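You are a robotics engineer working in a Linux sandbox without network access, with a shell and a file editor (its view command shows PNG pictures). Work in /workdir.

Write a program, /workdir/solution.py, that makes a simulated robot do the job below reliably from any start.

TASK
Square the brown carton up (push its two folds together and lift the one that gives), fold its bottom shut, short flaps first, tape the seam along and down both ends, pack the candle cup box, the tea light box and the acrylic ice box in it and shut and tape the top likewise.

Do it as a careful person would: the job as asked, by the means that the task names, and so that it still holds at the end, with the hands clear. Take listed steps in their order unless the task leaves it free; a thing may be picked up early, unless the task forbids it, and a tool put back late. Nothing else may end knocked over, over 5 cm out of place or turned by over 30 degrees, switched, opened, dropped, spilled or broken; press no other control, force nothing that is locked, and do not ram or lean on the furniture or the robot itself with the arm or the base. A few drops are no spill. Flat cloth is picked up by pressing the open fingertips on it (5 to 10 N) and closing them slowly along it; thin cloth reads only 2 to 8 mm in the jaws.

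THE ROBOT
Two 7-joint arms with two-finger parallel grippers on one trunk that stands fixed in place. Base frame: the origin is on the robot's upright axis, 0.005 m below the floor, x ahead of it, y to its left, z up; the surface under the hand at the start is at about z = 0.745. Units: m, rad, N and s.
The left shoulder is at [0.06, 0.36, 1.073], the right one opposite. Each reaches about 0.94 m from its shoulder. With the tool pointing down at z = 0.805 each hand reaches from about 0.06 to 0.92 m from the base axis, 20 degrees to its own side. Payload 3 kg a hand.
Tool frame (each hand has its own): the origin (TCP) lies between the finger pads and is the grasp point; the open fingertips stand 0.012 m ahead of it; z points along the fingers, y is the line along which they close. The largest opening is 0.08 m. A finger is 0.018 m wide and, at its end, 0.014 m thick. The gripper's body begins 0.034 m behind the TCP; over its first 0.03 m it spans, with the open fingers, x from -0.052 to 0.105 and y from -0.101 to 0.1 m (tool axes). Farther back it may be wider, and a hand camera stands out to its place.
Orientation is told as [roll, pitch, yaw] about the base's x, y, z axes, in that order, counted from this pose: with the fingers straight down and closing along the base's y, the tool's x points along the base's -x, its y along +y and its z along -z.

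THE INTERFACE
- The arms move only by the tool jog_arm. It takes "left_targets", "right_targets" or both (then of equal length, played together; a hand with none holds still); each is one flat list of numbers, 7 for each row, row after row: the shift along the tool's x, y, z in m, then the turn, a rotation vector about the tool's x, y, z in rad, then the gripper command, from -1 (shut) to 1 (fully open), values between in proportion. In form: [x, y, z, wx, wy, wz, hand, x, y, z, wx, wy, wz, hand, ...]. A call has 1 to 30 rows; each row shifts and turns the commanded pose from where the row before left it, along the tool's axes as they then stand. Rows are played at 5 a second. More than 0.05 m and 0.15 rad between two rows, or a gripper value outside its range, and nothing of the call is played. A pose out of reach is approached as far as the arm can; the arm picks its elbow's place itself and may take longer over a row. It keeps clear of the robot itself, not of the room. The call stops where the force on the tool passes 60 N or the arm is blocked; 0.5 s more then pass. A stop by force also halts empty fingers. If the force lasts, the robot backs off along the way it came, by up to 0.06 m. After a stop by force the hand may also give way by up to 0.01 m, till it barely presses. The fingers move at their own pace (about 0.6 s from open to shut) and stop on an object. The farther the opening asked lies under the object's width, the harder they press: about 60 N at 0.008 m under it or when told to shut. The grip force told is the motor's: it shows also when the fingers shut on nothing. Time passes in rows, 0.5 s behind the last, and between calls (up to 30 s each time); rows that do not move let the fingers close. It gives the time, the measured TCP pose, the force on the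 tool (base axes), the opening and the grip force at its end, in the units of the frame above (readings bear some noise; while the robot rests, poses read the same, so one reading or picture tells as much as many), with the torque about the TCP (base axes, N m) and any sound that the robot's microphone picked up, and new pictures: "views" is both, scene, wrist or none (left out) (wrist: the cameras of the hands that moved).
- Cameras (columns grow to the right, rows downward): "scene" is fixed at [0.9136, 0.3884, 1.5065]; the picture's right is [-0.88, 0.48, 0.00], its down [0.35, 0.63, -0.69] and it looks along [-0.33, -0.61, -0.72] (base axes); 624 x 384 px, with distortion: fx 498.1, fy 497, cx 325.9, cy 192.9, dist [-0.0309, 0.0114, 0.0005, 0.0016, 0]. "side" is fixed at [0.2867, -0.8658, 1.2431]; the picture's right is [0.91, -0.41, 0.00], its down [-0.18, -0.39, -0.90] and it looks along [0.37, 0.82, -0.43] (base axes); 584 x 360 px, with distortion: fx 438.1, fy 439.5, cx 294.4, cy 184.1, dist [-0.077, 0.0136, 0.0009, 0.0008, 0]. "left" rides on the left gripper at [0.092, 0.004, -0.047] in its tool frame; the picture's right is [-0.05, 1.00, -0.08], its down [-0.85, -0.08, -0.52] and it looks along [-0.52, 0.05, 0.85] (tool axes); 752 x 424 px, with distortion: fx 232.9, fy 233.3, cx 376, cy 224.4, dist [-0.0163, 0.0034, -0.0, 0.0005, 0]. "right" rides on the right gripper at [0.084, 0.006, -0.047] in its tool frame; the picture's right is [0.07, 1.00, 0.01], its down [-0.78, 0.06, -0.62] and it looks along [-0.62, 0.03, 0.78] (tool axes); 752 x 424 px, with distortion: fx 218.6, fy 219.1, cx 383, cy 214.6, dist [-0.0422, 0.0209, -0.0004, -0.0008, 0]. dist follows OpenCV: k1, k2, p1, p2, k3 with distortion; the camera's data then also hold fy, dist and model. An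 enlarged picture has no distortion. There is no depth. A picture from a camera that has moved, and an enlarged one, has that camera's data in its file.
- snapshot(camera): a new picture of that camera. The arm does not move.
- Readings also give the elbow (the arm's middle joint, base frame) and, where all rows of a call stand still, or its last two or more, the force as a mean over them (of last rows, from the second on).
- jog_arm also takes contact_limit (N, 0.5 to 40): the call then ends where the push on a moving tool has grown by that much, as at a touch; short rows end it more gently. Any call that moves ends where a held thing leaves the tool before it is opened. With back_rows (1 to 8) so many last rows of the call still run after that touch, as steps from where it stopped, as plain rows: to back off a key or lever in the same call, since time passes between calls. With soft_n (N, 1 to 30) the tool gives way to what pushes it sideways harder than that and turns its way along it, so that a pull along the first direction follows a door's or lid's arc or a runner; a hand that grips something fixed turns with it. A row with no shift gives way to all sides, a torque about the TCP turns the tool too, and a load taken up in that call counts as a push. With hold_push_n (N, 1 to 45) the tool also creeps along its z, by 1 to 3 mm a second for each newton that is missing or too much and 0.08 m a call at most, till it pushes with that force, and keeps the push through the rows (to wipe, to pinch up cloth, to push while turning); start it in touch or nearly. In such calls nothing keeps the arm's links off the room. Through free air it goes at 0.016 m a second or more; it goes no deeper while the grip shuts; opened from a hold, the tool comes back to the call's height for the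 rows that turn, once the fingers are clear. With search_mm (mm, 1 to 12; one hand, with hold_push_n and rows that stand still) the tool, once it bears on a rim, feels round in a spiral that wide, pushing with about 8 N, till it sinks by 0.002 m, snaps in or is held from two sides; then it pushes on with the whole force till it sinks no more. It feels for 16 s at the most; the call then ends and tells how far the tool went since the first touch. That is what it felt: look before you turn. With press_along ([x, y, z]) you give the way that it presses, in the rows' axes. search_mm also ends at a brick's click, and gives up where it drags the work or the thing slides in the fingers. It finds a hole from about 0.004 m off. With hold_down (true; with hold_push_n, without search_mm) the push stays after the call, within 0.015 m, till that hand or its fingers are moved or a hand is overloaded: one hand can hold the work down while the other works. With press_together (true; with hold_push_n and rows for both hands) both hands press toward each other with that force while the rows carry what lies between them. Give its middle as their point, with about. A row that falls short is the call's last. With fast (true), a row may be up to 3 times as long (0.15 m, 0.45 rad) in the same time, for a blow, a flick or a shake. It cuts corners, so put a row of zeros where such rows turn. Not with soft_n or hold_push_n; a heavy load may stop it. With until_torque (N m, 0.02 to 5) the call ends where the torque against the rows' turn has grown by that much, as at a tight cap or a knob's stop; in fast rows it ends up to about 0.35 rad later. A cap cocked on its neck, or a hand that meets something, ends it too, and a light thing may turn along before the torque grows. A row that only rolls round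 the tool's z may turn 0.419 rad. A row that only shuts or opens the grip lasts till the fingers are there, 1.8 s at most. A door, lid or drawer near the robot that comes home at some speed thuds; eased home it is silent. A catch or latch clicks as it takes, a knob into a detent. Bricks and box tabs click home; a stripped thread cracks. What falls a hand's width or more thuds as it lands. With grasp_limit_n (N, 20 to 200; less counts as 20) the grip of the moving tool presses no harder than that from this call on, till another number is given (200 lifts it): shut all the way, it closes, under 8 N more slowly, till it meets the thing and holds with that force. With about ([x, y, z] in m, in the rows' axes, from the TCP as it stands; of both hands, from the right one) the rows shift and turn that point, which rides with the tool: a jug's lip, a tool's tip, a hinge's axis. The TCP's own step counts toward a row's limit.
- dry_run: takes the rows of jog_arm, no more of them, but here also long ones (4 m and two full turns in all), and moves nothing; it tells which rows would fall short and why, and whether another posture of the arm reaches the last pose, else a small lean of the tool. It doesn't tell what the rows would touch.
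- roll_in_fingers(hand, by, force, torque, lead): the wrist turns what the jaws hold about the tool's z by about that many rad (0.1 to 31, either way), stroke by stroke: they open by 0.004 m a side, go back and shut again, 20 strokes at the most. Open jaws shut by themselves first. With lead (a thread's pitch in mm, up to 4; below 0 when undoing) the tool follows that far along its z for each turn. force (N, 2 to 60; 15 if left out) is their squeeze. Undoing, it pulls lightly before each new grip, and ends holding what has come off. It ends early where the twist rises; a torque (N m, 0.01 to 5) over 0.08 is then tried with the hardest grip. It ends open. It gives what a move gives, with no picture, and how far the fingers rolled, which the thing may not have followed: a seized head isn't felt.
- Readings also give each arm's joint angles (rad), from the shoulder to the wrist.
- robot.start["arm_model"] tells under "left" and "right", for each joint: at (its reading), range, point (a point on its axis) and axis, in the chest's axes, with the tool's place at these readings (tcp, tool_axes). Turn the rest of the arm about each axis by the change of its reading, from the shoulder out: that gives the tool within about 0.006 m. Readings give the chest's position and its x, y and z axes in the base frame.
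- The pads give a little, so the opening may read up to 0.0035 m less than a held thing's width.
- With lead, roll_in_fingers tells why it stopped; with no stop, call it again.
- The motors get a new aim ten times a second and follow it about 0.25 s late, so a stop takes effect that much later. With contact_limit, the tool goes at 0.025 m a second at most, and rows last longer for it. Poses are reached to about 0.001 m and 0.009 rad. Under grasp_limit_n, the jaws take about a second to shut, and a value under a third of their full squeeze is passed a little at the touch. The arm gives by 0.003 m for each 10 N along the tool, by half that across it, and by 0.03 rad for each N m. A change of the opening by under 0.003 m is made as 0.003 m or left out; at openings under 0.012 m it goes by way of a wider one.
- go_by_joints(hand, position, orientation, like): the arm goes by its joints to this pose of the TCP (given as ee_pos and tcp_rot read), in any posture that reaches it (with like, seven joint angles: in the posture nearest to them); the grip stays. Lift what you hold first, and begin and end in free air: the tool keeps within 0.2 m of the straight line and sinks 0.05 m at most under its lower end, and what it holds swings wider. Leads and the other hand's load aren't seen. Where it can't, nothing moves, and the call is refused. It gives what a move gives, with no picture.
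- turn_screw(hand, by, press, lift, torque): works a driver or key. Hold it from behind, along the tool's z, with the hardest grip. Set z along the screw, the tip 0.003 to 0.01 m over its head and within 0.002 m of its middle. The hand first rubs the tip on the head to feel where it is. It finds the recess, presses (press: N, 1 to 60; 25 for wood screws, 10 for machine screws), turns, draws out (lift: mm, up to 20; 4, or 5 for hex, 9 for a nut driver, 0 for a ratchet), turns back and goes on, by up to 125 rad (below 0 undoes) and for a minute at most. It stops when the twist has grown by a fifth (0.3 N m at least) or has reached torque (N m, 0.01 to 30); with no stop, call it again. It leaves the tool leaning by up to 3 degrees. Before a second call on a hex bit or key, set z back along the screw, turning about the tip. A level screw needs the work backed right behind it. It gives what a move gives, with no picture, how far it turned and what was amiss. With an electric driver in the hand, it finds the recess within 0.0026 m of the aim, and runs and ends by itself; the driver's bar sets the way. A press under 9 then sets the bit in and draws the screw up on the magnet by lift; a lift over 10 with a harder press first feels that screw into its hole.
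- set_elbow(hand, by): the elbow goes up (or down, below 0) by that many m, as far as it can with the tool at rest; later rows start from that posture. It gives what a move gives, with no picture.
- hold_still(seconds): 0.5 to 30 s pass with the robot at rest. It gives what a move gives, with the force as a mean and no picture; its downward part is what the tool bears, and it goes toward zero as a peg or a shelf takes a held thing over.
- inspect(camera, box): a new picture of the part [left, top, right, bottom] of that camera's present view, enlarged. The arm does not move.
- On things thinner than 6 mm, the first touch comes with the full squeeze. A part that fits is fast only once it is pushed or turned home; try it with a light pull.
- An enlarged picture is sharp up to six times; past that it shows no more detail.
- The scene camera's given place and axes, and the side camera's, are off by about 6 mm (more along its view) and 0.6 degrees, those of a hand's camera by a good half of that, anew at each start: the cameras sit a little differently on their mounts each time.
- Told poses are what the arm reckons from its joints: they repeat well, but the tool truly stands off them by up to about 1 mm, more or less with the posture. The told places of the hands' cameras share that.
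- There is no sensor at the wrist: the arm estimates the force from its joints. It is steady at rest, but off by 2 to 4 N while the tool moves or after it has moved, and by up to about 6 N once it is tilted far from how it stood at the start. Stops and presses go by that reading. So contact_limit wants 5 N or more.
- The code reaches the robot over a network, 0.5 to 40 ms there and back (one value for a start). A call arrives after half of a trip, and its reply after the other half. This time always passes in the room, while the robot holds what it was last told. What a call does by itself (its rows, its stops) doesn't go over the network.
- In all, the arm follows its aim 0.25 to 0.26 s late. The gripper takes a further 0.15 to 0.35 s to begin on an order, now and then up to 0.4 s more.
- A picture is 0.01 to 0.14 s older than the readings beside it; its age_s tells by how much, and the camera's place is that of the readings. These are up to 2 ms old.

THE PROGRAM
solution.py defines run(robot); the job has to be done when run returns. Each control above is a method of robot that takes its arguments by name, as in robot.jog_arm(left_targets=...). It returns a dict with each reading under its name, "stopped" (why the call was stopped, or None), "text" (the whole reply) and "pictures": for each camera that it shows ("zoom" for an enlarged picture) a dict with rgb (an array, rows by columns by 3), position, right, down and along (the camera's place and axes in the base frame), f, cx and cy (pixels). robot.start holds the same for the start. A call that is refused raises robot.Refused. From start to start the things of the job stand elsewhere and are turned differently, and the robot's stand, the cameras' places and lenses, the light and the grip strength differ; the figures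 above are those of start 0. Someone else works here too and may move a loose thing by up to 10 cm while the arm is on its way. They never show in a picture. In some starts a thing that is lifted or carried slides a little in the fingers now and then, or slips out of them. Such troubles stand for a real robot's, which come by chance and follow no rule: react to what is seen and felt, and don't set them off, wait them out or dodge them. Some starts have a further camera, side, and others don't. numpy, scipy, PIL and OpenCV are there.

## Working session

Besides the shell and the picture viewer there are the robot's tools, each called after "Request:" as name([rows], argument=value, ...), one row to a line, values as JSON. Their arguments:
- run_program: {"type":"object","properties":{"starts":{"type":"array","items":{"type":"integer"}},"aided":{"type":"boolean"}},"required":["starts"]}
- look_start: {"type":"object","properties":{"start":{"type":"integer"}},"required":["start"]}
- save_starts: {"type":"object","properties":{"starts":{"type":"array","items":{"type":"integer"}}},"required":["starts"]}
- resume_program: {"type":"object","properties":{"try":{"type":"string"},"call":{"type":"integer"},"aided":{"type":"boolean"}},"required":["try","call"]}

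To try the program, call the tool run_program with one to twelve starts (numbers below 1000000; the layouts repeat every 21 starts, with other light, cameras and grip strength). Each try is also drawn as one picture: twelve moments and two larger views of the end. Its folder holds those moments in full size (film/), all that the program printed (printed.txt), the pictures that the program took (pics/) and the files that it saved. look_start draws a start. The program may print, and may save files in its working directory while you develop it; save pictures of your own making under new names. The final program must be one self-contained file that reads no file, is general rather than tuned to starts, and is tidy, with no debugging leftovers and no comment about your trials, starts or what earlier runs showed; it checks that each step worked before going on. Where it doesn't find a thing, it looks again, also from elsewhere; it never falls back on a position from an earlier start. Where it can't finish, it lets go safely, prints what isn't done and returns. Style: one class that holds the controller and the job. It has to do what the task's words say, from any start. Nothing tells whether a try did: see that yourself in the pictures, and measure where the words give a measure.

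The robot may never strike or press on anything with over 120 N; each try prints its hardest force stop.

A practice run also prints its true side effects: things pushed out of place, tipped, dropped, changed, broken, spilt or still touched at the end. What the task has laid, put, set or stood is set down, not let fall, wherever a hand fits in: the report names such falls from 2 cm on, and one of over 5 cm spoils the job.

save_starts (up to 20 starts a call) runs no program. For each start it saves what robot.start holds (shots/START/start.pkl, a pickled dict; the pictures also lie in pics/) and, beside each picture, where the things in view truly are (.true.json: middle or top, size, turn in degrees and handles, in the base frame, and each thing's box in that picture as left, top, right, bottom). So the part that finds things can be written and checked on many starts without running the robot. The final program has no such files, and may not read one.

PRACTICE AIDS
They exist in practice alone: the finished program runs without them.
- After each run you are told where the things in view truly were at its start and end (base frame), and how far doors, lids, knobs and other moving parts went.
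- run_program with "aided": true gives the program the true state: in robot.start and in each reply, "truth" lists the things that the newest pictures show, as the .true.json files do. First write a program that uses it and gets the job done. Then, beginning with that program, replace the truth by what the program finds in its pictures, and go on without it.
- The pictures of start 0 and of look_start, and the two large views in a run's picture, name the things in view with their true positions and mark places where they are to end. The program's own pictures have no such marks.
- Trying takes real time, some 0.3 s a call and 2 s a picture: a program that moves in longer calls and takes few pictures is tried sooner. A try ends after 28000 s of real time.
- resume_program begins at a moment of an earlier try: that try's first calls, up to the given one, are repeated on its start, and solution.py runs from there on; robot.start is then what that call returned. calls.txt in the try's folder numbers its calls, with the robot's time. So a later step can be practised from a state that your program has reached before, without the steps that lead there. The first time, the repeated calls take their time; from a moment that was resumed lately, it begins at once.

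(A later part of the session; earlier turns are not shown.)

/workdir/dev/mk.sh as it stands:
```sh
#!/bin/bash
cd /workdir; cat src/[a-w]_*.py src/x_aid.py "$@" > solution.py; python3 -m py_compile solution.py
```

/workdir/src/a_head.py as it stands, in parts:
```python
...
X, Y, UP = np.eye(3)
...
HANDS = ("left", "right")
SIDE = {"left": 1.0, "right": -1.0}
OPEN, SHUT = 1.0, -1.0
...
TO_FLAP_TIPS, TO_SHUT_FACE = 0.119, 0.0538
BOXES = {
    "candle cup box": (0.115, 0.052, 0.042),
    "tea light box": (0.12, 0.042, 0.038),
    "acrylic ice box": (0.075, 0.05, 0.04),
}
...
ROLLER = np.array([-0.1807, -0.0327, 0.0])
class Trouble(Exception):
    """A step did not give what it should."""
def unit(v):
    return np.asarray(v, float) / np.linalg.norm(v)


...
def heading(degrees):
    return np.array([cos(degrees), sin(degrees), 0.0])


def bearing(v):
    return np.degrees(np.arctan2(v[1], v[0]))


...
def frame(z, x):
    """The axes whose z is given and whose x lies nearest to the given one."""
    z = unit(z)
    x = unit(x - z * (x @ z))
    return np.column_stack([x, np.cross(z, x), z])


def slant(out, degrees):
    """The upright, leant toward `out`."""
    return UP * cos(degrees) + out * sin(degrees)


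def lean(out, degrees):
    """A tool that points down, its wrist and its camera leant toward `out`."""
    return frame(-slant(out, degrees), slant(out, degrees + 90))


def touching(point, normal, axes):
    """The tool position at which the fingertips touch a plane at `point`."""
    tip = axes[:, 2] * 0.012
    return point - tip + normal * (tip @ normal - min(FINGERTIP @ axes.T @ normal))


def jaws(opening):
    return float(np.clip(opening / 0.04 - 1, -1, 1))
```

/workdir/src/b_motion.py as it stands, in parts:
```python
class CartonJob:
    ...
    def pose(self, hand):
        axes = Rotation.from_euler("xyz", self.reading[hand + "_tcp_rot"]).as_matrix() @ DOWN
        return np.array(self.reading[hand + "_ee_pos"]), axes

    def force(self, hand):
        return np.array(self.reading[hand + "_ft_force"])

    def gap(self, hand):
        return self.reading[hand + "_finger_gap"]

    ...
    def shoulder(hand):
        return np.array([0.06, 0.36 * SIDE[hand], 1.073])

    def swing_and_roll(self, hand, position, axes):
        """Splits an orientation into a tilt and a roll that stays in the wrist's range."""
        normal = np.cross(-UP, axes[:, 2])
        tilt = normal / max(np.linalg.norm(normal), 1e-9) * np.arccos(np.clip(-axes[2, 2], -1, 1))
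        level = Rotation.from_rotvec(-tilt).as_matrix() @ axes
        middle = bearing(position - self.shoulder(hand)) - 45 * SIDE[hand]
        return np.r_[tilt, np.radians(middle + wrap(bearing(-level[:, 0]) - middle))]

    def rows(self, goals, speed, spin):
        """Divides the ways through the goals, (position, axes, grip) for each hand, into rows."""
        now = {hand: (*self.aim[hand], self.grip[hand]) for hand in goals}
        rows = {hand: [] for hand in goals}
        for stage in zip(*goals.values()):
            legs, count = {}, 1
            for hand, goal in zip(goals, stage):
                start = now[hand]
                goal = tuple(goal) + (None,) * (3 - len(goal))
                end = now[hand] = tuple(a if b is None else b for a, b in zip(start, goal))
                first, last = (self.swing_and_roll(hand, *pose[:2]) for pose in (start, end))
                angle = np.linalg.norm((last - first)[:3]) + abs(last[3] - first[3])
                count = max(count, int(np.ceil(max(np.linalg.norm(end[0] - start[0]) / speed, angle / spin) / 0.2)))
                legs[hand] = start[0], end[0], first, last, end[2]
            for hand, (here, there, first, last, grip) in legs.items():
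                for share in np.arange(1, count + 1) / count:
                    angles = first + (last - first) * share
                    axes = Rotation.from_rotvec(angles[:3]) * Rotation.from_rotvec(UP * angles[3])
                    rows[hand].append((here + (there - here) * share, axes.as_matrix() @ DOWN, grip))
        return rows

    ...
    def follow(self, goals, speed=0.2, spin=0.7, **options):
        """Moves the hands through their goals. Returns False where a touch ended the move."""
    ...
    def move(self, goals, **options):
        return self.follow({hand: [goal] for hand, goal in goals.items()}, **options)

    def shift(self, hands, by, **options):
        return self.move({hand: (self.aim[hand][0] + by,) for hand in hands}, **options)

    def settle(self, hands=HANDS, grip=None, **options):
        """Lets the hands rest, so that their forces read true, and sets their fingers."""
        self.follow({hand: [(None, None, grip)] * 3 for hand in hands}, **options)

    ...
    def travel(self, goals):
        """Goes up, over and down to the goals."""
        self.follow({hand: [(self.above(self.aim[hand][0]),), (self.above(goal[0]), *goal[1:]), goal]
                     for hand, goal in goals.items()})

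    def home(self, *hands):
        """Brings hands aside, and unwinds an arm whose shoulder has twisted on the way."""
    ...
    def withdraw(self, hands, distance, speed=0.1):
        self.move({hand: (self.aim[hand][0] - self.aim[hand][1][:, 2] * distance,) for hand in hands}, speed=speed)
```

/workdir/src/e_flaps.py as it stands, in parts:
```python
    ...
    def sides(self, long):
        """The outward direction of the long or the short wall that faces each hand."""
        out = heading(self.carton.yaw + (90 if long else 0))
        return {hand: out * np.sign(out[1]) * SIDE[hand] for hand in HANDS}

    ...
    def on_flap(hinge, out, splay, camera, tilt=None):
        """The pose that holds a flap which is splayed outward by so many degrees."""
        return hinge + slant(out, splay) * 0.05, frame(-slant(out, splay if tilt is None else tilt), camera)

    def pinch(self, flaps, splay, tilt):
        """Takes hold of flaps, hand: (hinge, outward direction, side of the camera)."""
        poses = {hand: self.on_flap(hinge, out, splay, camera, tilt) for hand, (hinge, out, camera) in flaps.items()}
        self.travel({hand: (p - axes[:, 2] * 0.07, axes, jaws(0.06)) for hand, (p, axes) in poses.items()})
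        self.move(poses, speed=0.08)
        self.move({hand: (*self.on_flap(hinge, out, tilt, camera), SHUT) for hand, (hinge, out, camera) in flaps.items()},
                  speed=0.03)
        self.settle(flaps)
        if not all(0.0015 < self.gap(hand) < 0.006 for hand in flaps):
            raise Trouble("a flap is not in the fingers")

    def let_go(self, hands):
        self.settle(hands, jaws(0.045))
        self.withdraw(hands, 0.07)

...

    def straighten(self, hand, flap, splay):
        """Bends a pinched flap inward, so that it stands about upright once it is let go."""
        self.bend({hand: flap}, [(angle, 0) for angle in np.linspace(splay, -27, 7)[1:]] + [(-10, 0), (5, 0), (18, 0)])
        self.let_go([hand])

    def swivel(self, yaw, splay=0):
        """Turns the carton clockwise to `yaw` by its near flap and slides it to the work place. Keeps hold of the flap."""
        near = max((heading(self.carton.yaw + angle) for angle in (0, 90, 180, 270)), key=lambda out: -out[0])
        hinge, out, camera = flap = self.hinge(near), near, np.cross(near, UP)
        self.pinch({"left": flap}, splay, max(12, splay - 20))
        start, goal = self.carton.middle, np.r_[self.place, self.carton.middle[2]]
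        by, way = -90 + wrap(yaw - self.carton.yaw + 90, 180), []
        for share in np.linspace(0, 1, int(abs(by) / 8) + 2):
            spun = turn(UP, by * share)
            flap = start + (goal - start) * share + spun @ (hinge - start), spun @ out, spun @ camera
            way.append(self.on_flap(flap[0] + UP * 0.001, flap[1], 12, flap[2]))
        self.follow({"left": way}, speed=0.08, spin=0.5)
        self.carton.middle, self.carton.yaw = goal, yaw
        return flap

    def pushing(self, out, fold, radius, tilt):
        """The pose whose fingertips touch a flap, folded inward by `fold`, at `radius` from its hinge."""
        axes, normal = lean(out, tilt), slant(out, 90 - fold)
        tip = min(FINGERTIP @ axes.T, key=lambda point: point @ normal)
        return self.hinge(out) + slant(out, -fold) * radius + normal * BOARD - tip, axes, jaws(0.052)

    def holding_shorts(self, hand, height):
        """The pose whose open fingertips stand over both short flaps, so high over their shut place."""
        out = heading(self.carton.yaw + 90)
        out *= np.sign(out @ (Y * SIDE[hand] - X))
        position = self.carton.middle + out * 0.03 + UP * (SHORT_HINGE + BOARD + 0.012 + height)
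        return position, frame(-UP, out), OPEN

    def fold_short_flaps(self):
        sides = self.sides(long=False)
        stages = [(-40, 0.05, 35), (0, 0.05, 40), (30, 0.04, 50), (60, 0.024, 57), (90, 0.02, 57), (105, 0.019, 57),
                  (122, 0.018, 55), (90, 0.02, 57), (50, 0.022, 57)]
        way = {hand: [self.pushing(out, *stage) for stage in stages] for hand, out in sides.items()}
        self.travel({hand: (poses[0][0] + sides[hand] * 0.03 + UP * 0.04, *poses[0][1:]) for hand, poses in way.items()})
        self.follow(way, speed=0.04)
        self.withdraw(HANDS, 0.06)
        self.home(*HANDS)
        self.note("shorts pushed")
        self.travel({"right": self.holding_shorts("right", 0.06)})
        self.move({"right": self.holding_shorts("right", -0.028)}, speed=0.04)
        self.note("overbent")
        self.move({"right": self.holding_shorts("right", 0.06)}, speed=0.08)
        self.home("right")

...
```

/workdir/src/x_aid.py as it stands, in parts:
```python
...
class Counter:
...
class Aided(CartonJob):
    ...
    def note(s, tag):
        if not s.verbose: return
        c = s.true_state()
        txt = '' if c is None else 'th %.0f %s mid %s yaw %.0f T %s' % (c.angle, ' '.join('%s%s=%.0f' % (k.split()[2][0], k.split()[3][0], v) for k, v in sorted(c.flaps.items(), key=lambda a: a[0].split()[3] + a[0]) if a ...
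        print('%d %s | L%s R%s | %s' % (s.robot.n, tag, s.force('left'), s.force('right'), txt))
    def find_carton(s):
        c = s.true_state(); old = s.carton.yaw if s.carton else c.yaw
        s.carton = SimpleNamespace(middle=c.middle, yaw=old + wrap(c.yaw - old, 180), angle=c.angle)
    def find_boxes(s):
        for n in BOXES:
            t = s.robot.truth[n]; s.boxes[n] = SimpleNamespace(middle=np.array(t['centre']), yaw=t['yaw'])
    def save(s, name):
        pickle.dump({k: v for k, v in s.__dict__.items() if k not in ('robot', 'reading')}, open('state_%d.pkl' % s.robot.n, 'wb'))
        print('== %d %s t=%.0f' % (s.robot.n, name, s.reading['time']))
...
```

Request:
resume_program(try="042_start0", call=374, aided=true)

```text
start 0: the program crashed; ended at 392 s after 34 calls; force stops 0; side effects: none; picture: runs/046_start0/film.png
truly, at the start (base frame, m): brown carton middle [0.578, -0.151, 0.747], turned -114.0 degrees; candle cup box middle [0.765, 0.006, 0.766], turned -137.0 degrees; brown carton inside top [0.537, -0.133, 0.816], turned -114.0 degrees; tea light box middle [0.529, 0.085, 0.764], turned 107.0 degrees; acrylic ice box middle [0.431, 0.057, 0.765], turned -87.0 degrees; brown carton back top flap middle [0.601, -0.309, 0.755], turned to 0.0 degrees (shut 90.0, open 0.0); brown carton right top flap middle [0.587, -0.333, 0.749], turned to -0.0 degrees (shut 90.0, open 0.0); brown carton back wall middle [0.523, -0.275, 0.755], turned to 178.0 degrees (shut 90.0, open 0.0); brown carton right wall middle [0.512, -0.3, 0.749], turned to 2.0 degrees (shut 90.0, open 0.0); red tape gun middle [0.661, -0.464, 0.774], turned 61.0 degrees; brown carton front top flap middle [0.655, -0.185, 0.747], turned to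 0.0 degrees (shut 90.0, open 0.0); brown carton left top flap middle [0.663, -0.158, 0.753], turned to 0.0 degrees (shut 90.0, open 0.0); brown carton back bottom flap middle [0.445, -0.241, 0.755], turned to 0.0 degrees (shut 90.0, open 0.0); brown carton left wall middle [0.589, -0.126, 0.753], turned to 2.0 degrees (shut 90.0, open 0.0); brown carton right bottom flap middle [0.438, -0.267, 0.749], turned to -0.0 degrees (shut 90.0, open 0.0); brown carton front bottom flap middle [0.5, -0.117, 0.747], turned to 0.0 degrees (shut 90.0, open 0.0)
truly, at the end (base frame, m): brown carton middle [0.496, -0.122, 0.797], turned 85.0 degrees; candle cup box middle [0.765, 0.006, 0.766], turned -137.0 degrees; brown carton inside top [0.565, -0.128, 0.753], turned 85.0 degrees; tea light box middle [0.529, 0.085, 0.764], turned 107.0 degrees; acrylic ice box middle [0.403, 0.075, 0.765], turned -115.0 degrees; brown carton back top flap middle [0.662, -0.131, 0.868], turned to -53.9 degrees (shut 90.0, open 0.0); brown carton right top flap middle [0.575, -0.002, 0.866], turned to -50.5 degrees (shut 90.0, open 0.0); brown carton left top flap middle [0.556, -0.248, 0.866], turned to -51.0 degrees (shut 90.0, open 0.0); brown carton right wall middle [0.574, -0.029, 0.797], turned to 87.2 degrees (shut 90.0, open 0.0); brown carton back wall middle [0.635, -0.128, 0.797], turned to 92.8 degrees (shut 90.0, open 0.0); brown carton left wall middle [0.557, -0.222, 0.797], turned to 87.2 degrees (shut 90.0, open 0.0); brown carton front top flap middle [0.467, -0.119, 0.867], turned to -56.3 degrees (shut 90.0, open 0.0); brown carton right bottom flap middle [0.572, -0.063, 0.751], turned to 89.8 degrees (shut 90.0, open 0.0); brown carton back bottom flap middle [0.6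, -0.125, 0.747], turned to 90.2 degrees (shut 90.0, open 0.0); red tape gun middle [0.663, -0.467, 0.774], turned 61.0 degrees; brown carton left bottom flap middle [0.558, -0.187, 0.751], turned to 89.8 degrees (shut 90.0, open 0.0)
truly, parts that move: brown carton back top flap turns from 90 (shut) to 0 (open) degrees: 0 at the start, -53.9 to 0 on the way, -53.9 at the end; brown carton right top flap turns from 90 (shut) to 0 (open) degrees: -0 at the start, -55.4 to -0 on the way, -50.5 at the end; brown carton back wall turns from 90 (shut) to 0 (open) degrees: 178 at the start, 92.8 to 178 on the way, 92.8 at the end; brown carton right wall turns from 90 (shut) to 0 (open) degrees: 2 at the start, 2 to 87.2 on the way, 87.2 at the end; brown carton front top flap turns from 90 (shut) to 0 (open) degrees: 0 at the start, -56.4 to 0 on the way, -56.3 at the end; brown carton left top flap turns from 90 (shut) to 0 (open) degrees: 0 at the start, -55.1 to 0 on the way, -51 at the end; brown carton back bottom flap turns from 90 (shut) to 0 (open) degrees: 0 at the start, 0 to 90.2 on the way, 90.2 at the end; brown carton left wall turns from 90 (shut) to 0 (open) degrees: 2 at the start, 2 to 87.2 on the way, 87.2 at the end
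[-0.744, 0.744, 1.129, 2.183, 0.7, 0.443, -0.424] [-0.459, 0.387, 0.44, 2.136, 1.002, 1.026, -0.775]
[-0.089, -0.421, 0.04, 2.499, 0.014, 1.059, -0.059] [-0.562, -0.468, 0.475, 2.489, 0.236, 1.087, -0.244]
385 turned | L[0.2 0.7 1. ] R[-0.3 -0.2  1. ] | th 87 bb=90 fb=90 lb=90 rb=90 bt=-54 ft=-56 rt=-5 mid [ 0.565 -0.137  0.81 ] yaw 87 T [0.   0.12 0.99]
== 391 turned t=364
398 splayed | L[ 0.6 -3.6  0.6] R[-0.6  4.2  1.6] | th 87 bb=90 fb=90 lb=90 rb=90 bt=-54 ft=-56 lt=-55 rt=-55 mid [ 0.566 -0.124  0.799] yaw 85 T [ 0.01 -0.    1.  ]
405 free | L[0.3 1.3 1.5] R[-1.2  0.6  1.9] | th 87 bb=90 fb=90 lb=90 bt=-54 ft=-56 lt=-51 rt=-50 mid [ 0.565 -0.125  0.797] yaw 85 T [ 0. -0.  1.]
== 407 pack t=389
  [408] ['left hand out of reach, approached as far as the arm can: row 13 (row 13: the arm is stretched; short by 0.023 m and 0.035 rad)'] [ 0.3  1.1  0.2  0.4 -0.   1.7  1.2]
Traceback (most recent call last):
  File "solution.py", line 454, in run
    j.pack(); j.find_carton(); j.save('packed')
    ~~~~~~^^
  File "solution.py", line 374, in pack
    self.pack_box("candle cup box", 0.0365, 15, 0.04)
    ~~~~~~~~~~~~~^^^^^^^^^^^^^^^^^^^^^^^^^^^^^^^^^^^^
  File "solution.py", line 357, in pack_box
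    middle, own_axes = self.take_box(hand, name, 0.015, 12 if roll else 0)
                       ~~~~~~~~~~~~~^^^^^^^^^^^^^^^^^^^^^^^^^^^^^^^^^^^^^^
  File "solution.py", line 342, in take_box
    self.travel({hand: (position + UP * 0.05, axes, jaws(size[1] + 0.018))})
    ~~~~~~~~~~~^^^^^^^^^^^^^^^^^^^^^^^^^^^^^^^^^^^^^^^^^^^^^^^^^^^^^^^^^^^^^
  File "solution.py", line 189, in travel
    self.follow({hand: [(self.above(self.aim[hand][0]),), (self.above(goal[0]), *goal[1:]), goal]
    ~~~~~~~~~~~^^^^^^^^^^^^^^^^^^^^^^^^^^^^^^^^^^^^^^^^^^^^^^^^^^^^^^^^^^^^^^^^^^^^^^^^^^^^^^^^^^
  File "solution.py", line 171, in follow
    raise Trouble(stopped or "a pose was out of reach")
<run_path>.Trouble: a pose was out of reach
```

```bash
cd /workdir && python3 - <<'E'
p='src/b_motion.py'; s=open(p).read()
new='''    def strain(self, hand, position, axes):
        """How near a pose comes to the end of the arm's reach or of the wrist's roll. 1 is the end."""
        flange = position - axes[:, 2] * 0.21 - self.shoulder(hand)
        wrist = flange - 0.088 * unit(flange - axes[:, 2] * (flange @ axes[:, 2]))
        roll = np.degrees(self.swing_and_roll(hand, position, axes)[3]) - self.middle_roll(hand, position)
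        return max(np.linalg.norm(wrist) / 0.715, 0.7 + 0.3 * abs(roll) / 158)

    def rows(self'''
s=s.replace("    def rows(self",new)
s=s.replace('''    def swing_and_roll(''','''    def middle_roll(self, hand, position):
        return bearing(position - self.shoulder(hand)) - 45 * SIDE[hand]

    def swing_and_roll(''')
s=s.replace("middle = bearing(position - self.shoulder(hand)) - 45 * SIDE[hand]\n        return","middle = self.middle_roll(hand, position)\n        return")
open(p,'w').write(s)
E
cat > src/g_pack.py <<'E'

    # ------------------------------------------------------------------ boxes

    def box_grips(self, name, pitch):
        """The ways to grip a box across its width: (hand, position, axes, the box's axes in the tool frame)."""
        box = self.boxes[name]
        for along in (heading(box.yaw), -heading(box.yaw)):
            axes = frame(-slant(along, pitch), -along)
            position = box.middle + UP * (BOXES[name][2] / 2 - 0.015) - axes[:, 2] * 0.012
            for hand in HANDS:
                yield hand, position, axes, axes.T @ frame(UP, along)

    def take_box(self, name, hand, position, axes):
        width = BOXES[name][1]
        self.travel({hand: (position + UP * 0.05, axes, jaws(width + 0.018))})
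        if not self.move({hand: (position,)}, speed=0.05, contact_limit=8):
            raise Trouble("the fingers met something beside the " + name)
        self.settle([hand], SHUT, grasp_limit_n=20)
        self.settle([hand])
        self.note("gripped %s" % self.gap(hand))
        if abs(self.gap(hand) - width) > 0.005:
            raise Trouble("the %s is not in the fingers" % name)
        self.shift([hand], UP * 0.06, speed=0.08)

    def pack_box(self, name, offset, roll, height):
        """Sets a box crosswise into the carton, `offset` from its middle; a rolled hand dips into the opening."""
        left = self.sides(long=False)["left"]
        goal = np.r_[(self.carton.middle + left * offset)[:2], self.table + height]
        ways = []
        for hand, position, axes, own_axes in self.box_grips(name, 12 if roll else 0):
            for away in (np.cross(left, UP), np.cross(UP, left)):
                to_axes = frame(slant(-left * np.sign(offset), roll), away) @ own_axes.T
                to = goal - to_axes @ axes.T @ (self.boxes[name].middle - position)
                strains = self.strain(hand, position, axes), self.strain(hand, to, to_axes)
                ways.append((max(strains) + 0.1 * min(strains), hand, position, axes, to, to_axes))
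        cost, hand, position, axes, to, to_axes = min(ways, key=lambda way: way[0])
        self.note("cost %.2f %s" % (cost, hand))
        self.take_box(name, hand, position, axes)
        self.travel({hand: (to + UP * 0.11, to_axes)})
        self.move({hand: (to + UP * 0.075,)}, speed=0.08)
        reached = self.move({hand: (to,)}, speed=0.05, contact_limit=8)
        self.note("lowered %s %.4f" % (reached, self.pose(hand)[0][2] - to[2]))
        self.settle([hand], jaws(BOXES[name][1] + 0.007))
        self.withdraw([hand], 0.03, speed=0.05)
        self.shift([hand], UP * 0.1)
        self.note("packed")
        self.home(hand)

    def pack(self):
        self.pack_box("candle cup box", 0.0365, 15, 0.04)
        self.pack_box("tea light box", -0.0365, 15, 0.041)
        self.pack_box("acrylic ice box", 0.0, 0, 0.0705)
E
cat > dev/t1.py <<'E'

def run(robot):
    j=Aided(Counter(robot,407)); j.table=0.7433; j.find_carton(); j.place=np.array([0.57,-0.13])
    for n,a in (("candle cup box",(0.0365, 15, 0.04)),("tea light box", (-0.0365, 15, 0.041)),("acrylic ice box", (0.0, 0, 0.0705))):
        j.find_carton(); j.find_boxes(); j.pack_box(n,*a)
        j.robot.snapshot(camera='scene'); t=j.robot.truth[n]; print(n,t['centre'],t['yaw'],t['tilt'])
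    j.find_carton(); j.save('packed')
E
dev/mk.sh dev/t1.py
```

```text
(no output)
```

Request:
resume_program(try="046_start0", call=407, aided=true)

```text
start 0: the program ran to its end; ended at 479 s after 73 calls; force stops 0; side effects: none; picture: runs/047_start0/film.png
truly, at the start (base frame, m): brown carton middle [0.578, -0.151, 0.747], turned -114.0 degrees; candle cup box middle [0.765, 0.006, 0.766], turned -137.0 degrees; brown carton inside top [0.537, -0.133, 0.816], turned -114.0 degrees; tea light box middle [0.529, 0.085, 0.764], turned 107.0 degrees; acrylic ice box middle [0.431, 0.057, 0.765], turned -87.0 degrees; brown carton back top flap middle [0.601, -0.309, 0.755], turned to 0.0 degrees (shut 90.0, open 0.0); brown carton right top flap middle [0.587, -0.333, 0.749], turned to -0.0 degrees (shut 90.0, open 0.0); brown carton back wall middle [0.523, -0.275, 0.755], turned to 178.0 degrees (shut 90.0, open 0.0); brown carton right wall middle [0.512, -0.3, 0.749], turned to 2.0 degrees (shut 90.0, open 0.0); red tape gun middle [0.661, -0.464, 0.774], turned 61.0 degrees; brown carton front top flap middle [0.655, -0.185, 0.747], turned to 0.0 degrees (shut 90.0, open 0.0); brown carton left top flap middle [0.663, -0.158, 0.753], turned to 0.0 degrees (shut 90.0, open 0.0); brown carton back bottom flap middle [0.445, -0.241, 0.755], turned to 0.0 degrees (shut 90.0, open 0.0); brown carton left wall middle [0.589, -0.126, 0.753], turned to 2.0 degrees (shut 90.0, open 0.0); brown carton right bottom flap middle [0.438, -0.267, 0.749], turned to -0.0 degrees (shut 90.0, open 0.0); brown carton front bottom flap middle [0.5, -0.117, 0.747], turned to 0.0 degrees (shut 90.0, open 0.0)
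truly, at the end (base frame, m): brown carton middle [0.493, -0.123, 0.797], turned 86.0 degrees; candle cup box middle [0.566, -0.086, 0.773], turned 178.0 degrees; brown carton inside top [0.562, -0.128, 0.753], turned 86.0 degrees; tea light box middle [0.557, -0.162, 0.771], turned -5.0 degrees; acrylic ice box middle [0.562, -0.125, 0.813], turned 177.0 degrees; brown carton left top flap middle [0.555, -0.248, 0.866], turned to -50.9 degrees (shut 90.0, open 0.0); brown carton left wall middle [0.556, -0.221, 0.797], turned to 87.2 degrees (shut 90.0, open 0.0); brown carton front top flap middle [0.464, -0.121, 0.867], turned to -56.3 degrees (shut 90.0, open 0.0); red tape gun middle [0.663, -0.467, 0.774], turned 61.0 degrees; brown carton back top flap middle [0.659, -0.128, 0.868], turned to -53.9 degrees (shut 90.0, open 0.0); brown carton left bottom flap middle [0.556, -0.187, 0.751], turned to 89.8 degrees (shut 90.0, open 0.0); brown carton back wall middle [0.631, -0.126, 0.797], turned to 92.8 degrees (shut 90.0, open 0.0); brown carton back bottom flap middle [0.597, -0.123, 0.747], turned to 90.1 degrees (shut 90.0, open 0.0); brown carton right top flap middle [0.569, -0.005, 0.87], turned to -41.8 degrees (shut 90.0, open 0.0)
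truly, parts that move: brown carton back top flap turns from 90 (shut) to 0 (open) degrees: 0 at the start, -53.9 to 0 on the way, -53.9 at the end; brown carton right top flap turns from 90 (shut) to 0 (open) degrees: -0 at the start, -82.5 to -0 on the way, -41.8 at the end; brown carton back wall turns from 90 (shut) to 0 (open) degrees: 178 at the start, 92.8 to 178 on the way, 92.8 at the end; brown carton right wall turns from 90 (shut) to 0 (open) degrees: 2 at the start, 2 to 87.2 on the way, 87.2 at the end; brown carton front top flap turns from 90 (shut) to 0 (open) degrees: 0 at the start, -56.4 to 0 on the way, -56.3 at the end; brown carton left top flap turns from 90 (shut) to 0 (open) degrees: 0 at the start, -60.5 to 0 on the way, -50.9 at the end; brown carton back bottom flap turns from 90 (shut) to 0 (open) degrees: 0 at the start, 0 to 90.2 on the way, 90.1 at the end; brown carton left wall turns from 90 (shut) to 0 (open) degrees: 2 at the start, 2 to 87.2 on the way, 87.2 at the end
413 cost 1.06 left | L[0.3 1.2 1.5] R[-1.1  0.6  1.9] | th 87 bb=90 fb=90 lb=90 bt=-54 ft=-56 lt=-51 rt=-50 mid [ 0.565 -0.125  0.797] yaw 85 T [ 0. -0.  1.]
419 gripped 0.0515 | L[0.8 1.4 1.2] R[-1.5  0.7 -0.1] | th 87 bb=90 lb=90 rb=90 bt=-54 ft=-56 lt=-51 rt=-50 mid [ 0.565 -0.125  0.797] yaw 85 T [0. 0. 1.]
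425 lowered True -0.0011 | L[-1.2 -0.4  4.8] R[-0.8  0.6  1.2] | th 87 bb=90 lb=90 rb=90 bt=-54 ft=-56 lt=-51 rt=-65 mid [ 0.564 -0.125  0.797] yaw 85 T [ 0. -0.  1.]
430 packed | L[-0.3  0.2  0.1] R[-0.5  0.4  1.1] | th 87 bb=90 fb=90 lb=90 rb=90 bt=-54 ft=-56 lt=-51 rt=-50 mid [ 0.563 -0.124  0.797] yaw 85 T [0. 0. 1.]
candle cup box [0.568, -0.086, 0.773] 177.0 0
436 cost 0.92 right | L[ 0.2 -0.1  1.9] R[-1.6  1.3  1. ] | th 87 bb=90 fb=90 lb=90 bt=-54 ft=-56 lt=-51 rt=-50 mid [ 0.563 -0.124  0.797] yaw 85 T [ 0. -0.  1.]
442 gripped 0.0413 | L[-0.1 -0.3  0.4] R[-0.3  0.4  2.8] | th 87 bb=90 fb=90 lb=90 rb=90 bt=-54 ft=-56 lt=-51 rt=-82 mid [ 0.563 -0.125  0.798] yaw 85 T [0.   0.01 1.  ]
448 lowered True 0.0019 | L[-0.1  0.8  0.2] R[-2.2 -1.4  4.4] | th 87 bb=90 lb=90 rb=90 bt=-54 ft=-56 lt=-60 rt=-42 mid [ 0.562 -0.124  0.797] yaw 86 T [ 0. -0.  1.]
453 packed | L[-0.5  1.1  0.5] R[-0.3 -0.5 -0.4] | th 87 bb=90 lb=90 rb=90 bt=-54 ft=-56 lt=-51 rt=-42 mid [ 0.562 -0.124  0.797] yaw 86 T [ 0. -0.  1.]
tea light box [0.557, -0.162, 0.771] -5.0 0
459 cost 0.92 right | L[-0.3 -0.2  0.9] R[-0.6  1.3  1.6] | th 87 bb=90 lb=90 bt=-54 ft=-56 lt=-51 rt=-42 mid [ 0.562 -0.124  0.798] yaw 86 T [ 0. -0.  1.]
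465 gripped 0.0496 | L[-0.7  0.7  0.4] R[0.4 0.5 1.4] | th 87 bb=90 lb=90 rb=90 bt=-54 ft=-56 lt=-51 rt=-42 mid [ 0.562 -0.124  0.797] yaw 86 T [ 0. -0.  1.]
471 lowered True 0.0023 | L[-1.   0.7 -0.3] R[ 0.  -0.6  4.2] | th 87 bb=90 lb=90 rb=90 bt=-54 ft=-56 lt=-51 rt=-42 mid [ 0.562 -0.124  0.797] yaw 86 T [ 0. -0.  1.]
476 packed | L[-0.9  0.2 -0.4] R[-0.3  0.5  0.6] | th 87 bb=90 lb=90 rb=90 bt=-54 ft=-56 lt=-51 rt=-42 mid [ 0.562 -0.124  0.797] yaw 86 T [ 0. -0.  1.]
acrylic ice box [0.562, -0.125, 0.813] 177.0 6
== 480 packed t=479
```

```bash
cd /workdir && for f in e12 e14 e16; do echo "#### $f"; cat dev/$f.py | cut -c1-220; done; grep -n "pick_gun" dev/e*.py | cut -c1-200; cat dev/lay.py
```

```text
#### e12
def run(robot):
    b=Bot(robot)
    mid,C,th0,fl=true_pose(b,'scene side')
    S=unit([C[0,0],C[1,0],0]); S*=np.sign(S[0]); N=np.cross(UP,S)
    def at(x,z,a):
        R=gun_R(N,-UP,r_(a)); return (mid+S*x+UP*z-R@ROLLER,R)
    p,R=at(0.17,0.1,10)
    b.move(right=([0.6,-0.42,1.05],DOWN))
    b.move(right=([0.6,-0.3,1.1],at(0,0,-70)[1])); b.move(right=(p,R)); b.show()
    def st(tag):
        b.move(right=(None,),n=3); p,R=b.pose('right'); q=p+R@ROLLER-mid
        print(tag,'roller %.4f %.4f'%(q@S,q[2]),b.F('right'),np.array(b.last['right_moment']),'L',b.F('left'))
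    b.move(right=at(0.14,0.01,45)); st('free')
    if b.short: return
    b.move(right=at(0.115,0.01,45),step=0.01); st('near')
    for x in(0.109,0.105,0.101): b.move(right=at(x,0.01,45),step=0.004); st(x)
    zoom(b,'scene',mid+S*0.1+UP*0.05,0.1)
    b.move(right=at(0.103,0.05,45),step=0.005); st('up'); zoom(b,'scene',mid+S*0.1+UP*0.05,0.1)
    for a in(30,60,90): b.move(right=at(0.0985+0.008*np.cos(r_(a)),0.0538+0.008*np.sin(r_(a)),45-a/3),step=0.005); st(a)
    b.move(right=at(0.05,0.0618,15),step=0.005); st('top'); zoom(b,'scene',mid+S*0.1+UP*0.05,0.1); true_pose(b,'scene side'); print([k for k in b.truth if 'carton' not in k])
#### e14
ROLLER=np.array([-0.1807,-0.0327,0.0])
def run(robot):
    b=Bot(robot); b.quiet=True
    mid,C,th0,fl=true_pose(b,'scene side')
    S=unit([C[0,0],C[1,0],0]); S*=np.sign(S[0]); N=np.cross(UP,S)
    def at(x,z,a):
        R=gun_R(N,-UP,r_(a)); return (mid+S*x+UP*z-R@ROLLER,R)
    def st(tag):
        p,R=b.pose('right'); q=p+R@ROLLER-mid
        print(tag,'roller %.4f %.4f'%(q@S,q[2]),b.F('right'))
    b.move(left=([0.45,0.15,1.1],DOWN))
    x=-0.006
    for gap in(0.012,0.024):
        b.move(right=at(x,0.072,15)); x-=gap; b.move(right=at(x,0.072,15),step=0.01); st('moved %.3f'%gap)
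        b.move(right=at(x,0.063,15),step=0.004); x-=0.008; b.move(right=at(x,0.063,15),step=0.004); st('down')
    zoom(b,'scene',mid+UP*0.05,0.1)
    for z in np.arange(0.08,0.2,0.012):
        o=b.move(right=at(x,z,15),step=0.006); st('lift')
        if z>0.09 and z<0.1: zoom(b,'scene',mid+UP*0.05,0.1)
        if 'snap' in o['text']: break
    zoom(b,'scene',mid+UP*0.05,0.1)
    b.move(right=at(x,0.2,15)); zoom(b,'scene',mid+UP*0.05,0.1); true_pose(b,'scene side')
#### e16
ROLLER=np.array([-0.1807,-0.0327,0.0])
def run(robot):
    b=Bot(robot); b.quiet=True
    mid,C,th0,fl=true_pose(b,'scene side')
    S=unit([C[0,0],C[1,0],0]); S*=np.sign(S[0]); N=np.cross(UP,S)
    def at(x,z,a):
        R=gun_R(N,-UP,r_(a)); return (mid+S*x+UP*z-R@ROLLER,R)
    cur=[-0.088,0.063,-40]
    def go(x,z,a,step=0.008):
        c=np.array(cur); t=np.array([x,z,a]); n=int(max(np.hypot(*(t-c)[:2])/step,abs(t-c)[2]/5))+1
        b.play({'right':[at(*(c+(t-c)*k/n))+(-1.0,) for k in range(1,n+1)]}); cur[:]=t
        p,R=b.pose('right'); q=p+R@ROLLER-mid
        print(x,z,a,'| %.4f %.4f'%(q@S,q[2]),b.F('right'))
    go(-0.099,0.063,-48,0.004); go(-0.117,0.064,-55,0.005); go(-0.117,0.040,-55); go(-0.105,0.040,-55,0.004);  go(-0.105,0.005,-55)
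    zoom(b,'side',mid+UP*0.03-S*0.09,0.08)
    for a in(-47,-40,-34,-28,-22):
        go(-0.106,0.005,a)
        if 'snap' in b.last['text'] or np.linalg.norm(b.F('right'))>20: break
    zoom(b,'side',mid+UP*0.03-S*0.09,0.08)
    go(-0.13,0.01,cur[2]); go(-0.13,0.15,-10,0.03)
    b.move(left=(b.cmd['left'][0]+UP*0.15+N*0.15,))
    zoom(b,'side',mid+UP*0.03,0.1); zoom(b,'scene',mid+UP*0.03,0.1); true_pose(b,'scene side')
import sys,json,glob; sys.path.insert(0,'dev')
from vt import *
res=0.0042; ru=(-0.85,0.6); rv=(0.15,1.3)
def px(P): return tuple(int(round(a)) for a in((-P[1]-(-0.6))/res,(rv[1]-P[0])/res))
ims=[]
for k in range(21):
    T={}
    for f in glob.glob('shots/%d/pics/*.true.json'%k):
        for t in json.load(open(f))['things']: T[t['name']]=t
    z=T['candle cup box']['foot_top_z'][0]
    p=load('shots/%d/pics/000_scene'%k)
    im=ortho(p,[0,0,z],np.array([0,-1,0.]),np.array([1,0,0.]),(-0.6,0.85),rv,res)[:,:,::-1].copy()
    for n,t in T.items():
        if 'size' in t and 'centre' in t and 'flap' not in n and 'wall' not in n:
            a=np.radians(t['yaw']); u=np.array([np.cos(a),np.sin(a)]); v=np.array([-u[1],u[0]]); c=np.array(t['centre'][:2]); L,W=t['size'][:2]
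            if n=='brown carton': c=c+u*0.0675; L,W=0.325,0.236; cv2.line(im,px(c),px(c-v*0.118),(0,0,255),2)
            cv2.polylines(im,[np.array([px(c+u*L/2*i+v*W/2*j) for i,j in((1,1),(1,-1),(-1,-1),(-1,1))])],True,(255,255,0),1)
    for s in(0.36,-0.36): cv2.circle(im,px((0.06,s)),int(0.8/res),(0,255,0),1)
    cv2.drawMarker(im,px((0.55,0)),(255,0,255),0,8)
    cv2.putText(im,str(k),(4,16),0,0.6,(0,0,255),2); ims.append(im)
a,b=int(sys.argv[1]),int(sys.argv[2]); ims=ims[a:b]
while len(ims)%4: ims.append(ims[0]*0)
cv2.imwrite('tmp/a.png',np.vstack([np.hstack(ims[i:i+4]) for i in range(0,len(ims),4)]))
```

```bash
cd /workdir && python3 - <<'E'
p='src/e_flaps.py'; s=open(p).read()
a=s.index("    def pinch("); b=s.index("    def let_go(")
s=s[:a]+'''    def pinch(self, flaps, splay, tilt):
        """Takes hold of flaps, hand: (hinge, outward direction, side of the camera)."""
        poses = {hand: self.on_flap(hinge, out, splay, camera, tilt) for hand, (hinge, out, camera) in flaps.items()}
        self.travel({hand: (p - axes[:, 2] * 0.07, axes, jaws(0.06)) for hand, (p, axes) in poses.items()})
        self.move(poses, speed=0.08)
        self.move({hand: (*self.on_flap(hinge, out, tilt, camera), jaws(0.02))
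                   for hand, (hinge, out, camera) in flaps.items()}, speed=0.05)
        self.settle(flaps, SHUT)
        self.settle(flaps)
        if not all(0.0015 < self.gap(hand) < 0.006 for hand in flaps):
            raise Trouble("a flap is not in the fingers")

'''+s[b:]
a=s.index("    def straighten("); b=s.index("    def swivel(")
s=s[:a]+s[b:]
s=s.replace("self.pinch({\"left\": flap}, splay, max(12, splay - 20))","self.pinch({\"left\": flap}, splay, 12)")
a=s.index("    def fold_short_flaps")
s=s[:a]+'''    def reach_under(self, sides):
        """Brings hands to the outside of flaps, however far these are splayed."""
        poses = {hand: self.pushing(out, -62, 0.052, 62) for hand, out in sides.items()}
        self.travel({hand: (p - axes[:, 2] * 0.05, axes, grip) for hand, (p, axes, grip) in poses.items()})
        self.move(poses, speed=0.1)

    def fold_short_flaps(self):
        sides = self.sides(long=False)
        stages = [(-30, 0.052, 48), (0, 0.05, 44), (30, 0.04, 50), (60, 0.024, 57), (90, 0.02, 57), (105, 0.019, 57),
                  (115, 0.018, 55), (90, 0.02, 57), (50, 0.022, 57)]
        self.reach_under(sides)
        self.follow({hand: [self.pushing(out, *stage) for stage in stages] for hand, out in sides.items()}, speed=0.04)
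        self.withdraw(HANDS, 0.06)
        self.home(*HANDS)
        self.note("shorts pushed")
        self.travel({"right": self.holding_shorts("right", 0.06)})
        self.move({"right": self.holding_shorts("right", -0.028)}, speed=0.04)
        self.note("overbent")
        self.move({"right": self.holding_shorts("right", 0.06)}, speed=0.08)
        self.home("right")

    def fold_long_flaps(self):
        """Folds the long flaps over the short ones."""
        sides = self.sides(long=True)
        self.travel({"right": self.holding_shorts("right", 0.06)})
        self.move({"right": self.holding_shorts("right", -0.03)}, speed=0.05)
        self.reach_under({"left": sides["left"]})
        stages = [((-30, 0.055, 46), -0.03), ((0, 0.058, 40), -0.03), ((20, 0.055, 40), -0.03), ((33, 0.052, 41), -0.03),
                  ((45, 0.05, 43), -0.012), ((70, 0.042, 44), -0.006), ((92, 0.035, 44), -0.006), ((98, 0.035, 44), -0.006)]
        self.follow({"left": [self.pushing(sides["left"], *stage) for stage, _ in stages],
                     "right": [self.holding_shorts("right", height) for _, height in stages]}, speed=0.04)
        self.note("left long")
        self.move({"right": self.holding_shorts("right", 0.12)}, speed=0.1)
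        self.reach_under({"right": sides["right"]})
        stages = [(-30, 0.055, 44), (0, 0.058, 36), (20, 0.055, 36), (45, 0.048, 38), (70, 0.04, 38), (93, 0.035, 38),
                  (98, 0.035, 38)]
        self.follow({"right": [self.pushing(sides["right"], *stage) for stage in stages]}, speed=0.04)
        self.note("right long")
        self.follow({hand: [self.pushing(out, fold, 0.037, 42) for fold in (80, 65, 45, 35)] for hand, out in sides.items()},
                    speed=0.04)
        self.withdraw(HANDS, 0.06)
        self.home(*HANDS)
'''
open(p,'w').write(s)
E
cat > src/f_tape.py <<'E'

    # ------------------------------------------------------------------ tape

    def seam(self):
        """The direction of the seam, away from the robot."""
        ahead = heading(self.carton.yaw)
        return ahead * np.sign(ahead[0])

    def hold_down(self, along, axes, opening, depth):
        """Presses the left fingertips on the shut flaps."""
        spot = touching(self.carton.middle + self.seam() * along + UP * TO_SHUT_FACE, UP, axes)
        self.travel({"left": (spot + UP * 0.07, axes, jaws(opening))})
        self.move({"left": (spot + UP * 0.005,)}, speed=0.05)
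        self.move({"left": (spot - UP * depth,)}, speed=0.02)
        self.settle(["left"])
        self.note("holding")

    def rolling(self, along, up, slope):
        """The pose that puts the gun's roller at a place of the carton's section along the seam."""
        ahead = self.seam()
        axes = frame(np.cross(UP, ahead), slant(ahead, slope))
        return self.carton.middle + ahead * along + UP * up - axes @ ROLLER, axes

    def roll(self, *places, speed=0.04):
        for place in places:
            here = self.roller
            count = int(abs(place[2] - here[2]) / 5) + 1
            self.follow({"right": [self.rolling(*p) for p in np.linspace(here, place, count + 1)[1:]]}, speed=speed, spin=0.45)
            self.roller = place
            p, R = self.pose("right"); q = p + R @ ROLLER - self.carton.middle
            print(place, '%.4f %.4f' % (q @ self.seam(), q[2]), self.force("right"), self.force("left"))

    def gun_grip(self):
        along = heading(self.gun.yaw)
        return self.gun.middle - along * 0.037 - np.cross(UP, along) * 0.0205 + UP * 0.001, frame(-UP, -along)

    def take_gun(self):
        position, axes = self.gun_grip()
        self.travel({"right": (position + UP * 0.06, axes, jaws(0.06))})
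        self.move({"right": (position,)}, speed=0.06)
        self.settle(["right"], SHUT, grasp_limit_n=200)
        self.settle(["right"])
        self.note("gun %s" % self.gap("right"))
        self.shift(["right"], UP * 0.1, speed=0.1)

    def put_gun_back(self):
        position, axes = self.gun_grip()
        self.travel({"right": (position + UP * 0.03, axes)})
        self.move({"right": (position - UP * 0.002,)}, contact_limit=6)
        self.settle(["right"], jaws(0.055))
        self.withdraw(["right"], 0.08)
        self.home("right")

    def tape(self):
        ahead = self.seam()
        left = np.cross(UP, ahead)
        self.take_gun()
        self.home("right")
        self.hold_down(-0.07, lean(-ahead, 20), 0.056, 0.007)
        aside = np.array([0.6, -0.3, self.table + 0.36]), self.rolling(0, 0, -70)[1]
        self.follow({"right": [aside, self.rolling(0.14, 0.12, 10), self.rolling(0.14, 0.007, 10)]})
        self.roller = 0.14, 0.007, 10
        self.roll((0.115, 0.007, 10))
        self.roll((0.104, 0.007, 10), speed=0.02)
        self.roll((0.104, 0.048, 10), (0.104, 0.066, 10), (0.091, 0.069, 10), (0.089, 0.0635, 10), (-0.005, 0.0635, 10))
        self.shift(["left"], UP * 0.06, speed=0.1)
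        self.move({"left": (self.aim["left"][0] + left * 0.2 + UP * 0.03, lean(left, 15), jaws(0.028))})
        self.roll((-0.088, 0.062, -45))
        self.hold_down(0.06, lean(left, 15), 0.028, 0.005)
        self.roll((-0.097, 0.061, -52), (-0.117, 0.064, -62), (-0.117, 0.041, -65), (-0.106, 0.041, -65), speed=0.025)
        self.roll((-0.106, 0.005, -65))
        for slope in (-50, -42, -36, -30, -24):
            self.roll((-0.107, 0.005, slope))
            if "snap" in self.reading["text"]:
                break
        self.roll((-0.13, 0.01, self.roller[2]))
        self.shift(["left"], UP * 0.08, speed=0.1)
        self.home("left")
        self.roll((-0.13, 0.15, -10), speed=0.15)
        self.move({"right": aside})
        self.home("right")
        self.put_gun_back()
E
cat >> src/x_aid.py <<'E'
    def find_gun(s):
        t = s.robot.truth['red tape gun']; s.gun = SimpleNamespace(middle=np.array(t['centre']), yaw=t['yaw'])
    def zoom(s, cam, P, rad):
        pic = s.robot.snapshot(camera=cam)['pictures'][cam]; d = P - pic['position']; z = d @ pic['along']
        u, v, r = pic['cx'] + pic['f'] * (d @ pic['right']) / z, pic['cy'] + pic['f'] * (d @ pic['down']) / z, rad / z * pic['f']
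        H, W = pic['rgb'].shape[:2]
        s.robot.inspect(camera=cam, box=[int(max(0, u - r * W / H)), int(max(0, v - r)), int(min(W, u + r * W / H)), int(min(H, v + r))])
E
cat > dev/t1.py <<'E'

def run(robot):
    j=Aided(Counter(robot,480)); j.table=0.7433; j.find_carton(); j.place=np.array([0.57,-0.13])
    j.fold_short_flaps(); j.note('shorts'); j.find_carton(); j.save('shorts')
    j.swivel(0,55); j.note('turned'); j.let_go(['left']); j.home('left'); j.find_carton(); j.save('turned')
    j.fold_long_flaps(); j.note('longs'); j.find_carton(); j.find_gun(); j.save('longs')
    j.tape(); j.note('taped'); j.zoom('scene',j.carton.middle,0.12); j.zoom('side',j.carton.middle,0.12)
E
dev/mk.sh dev/t1.py
```

```text
(no output)
```

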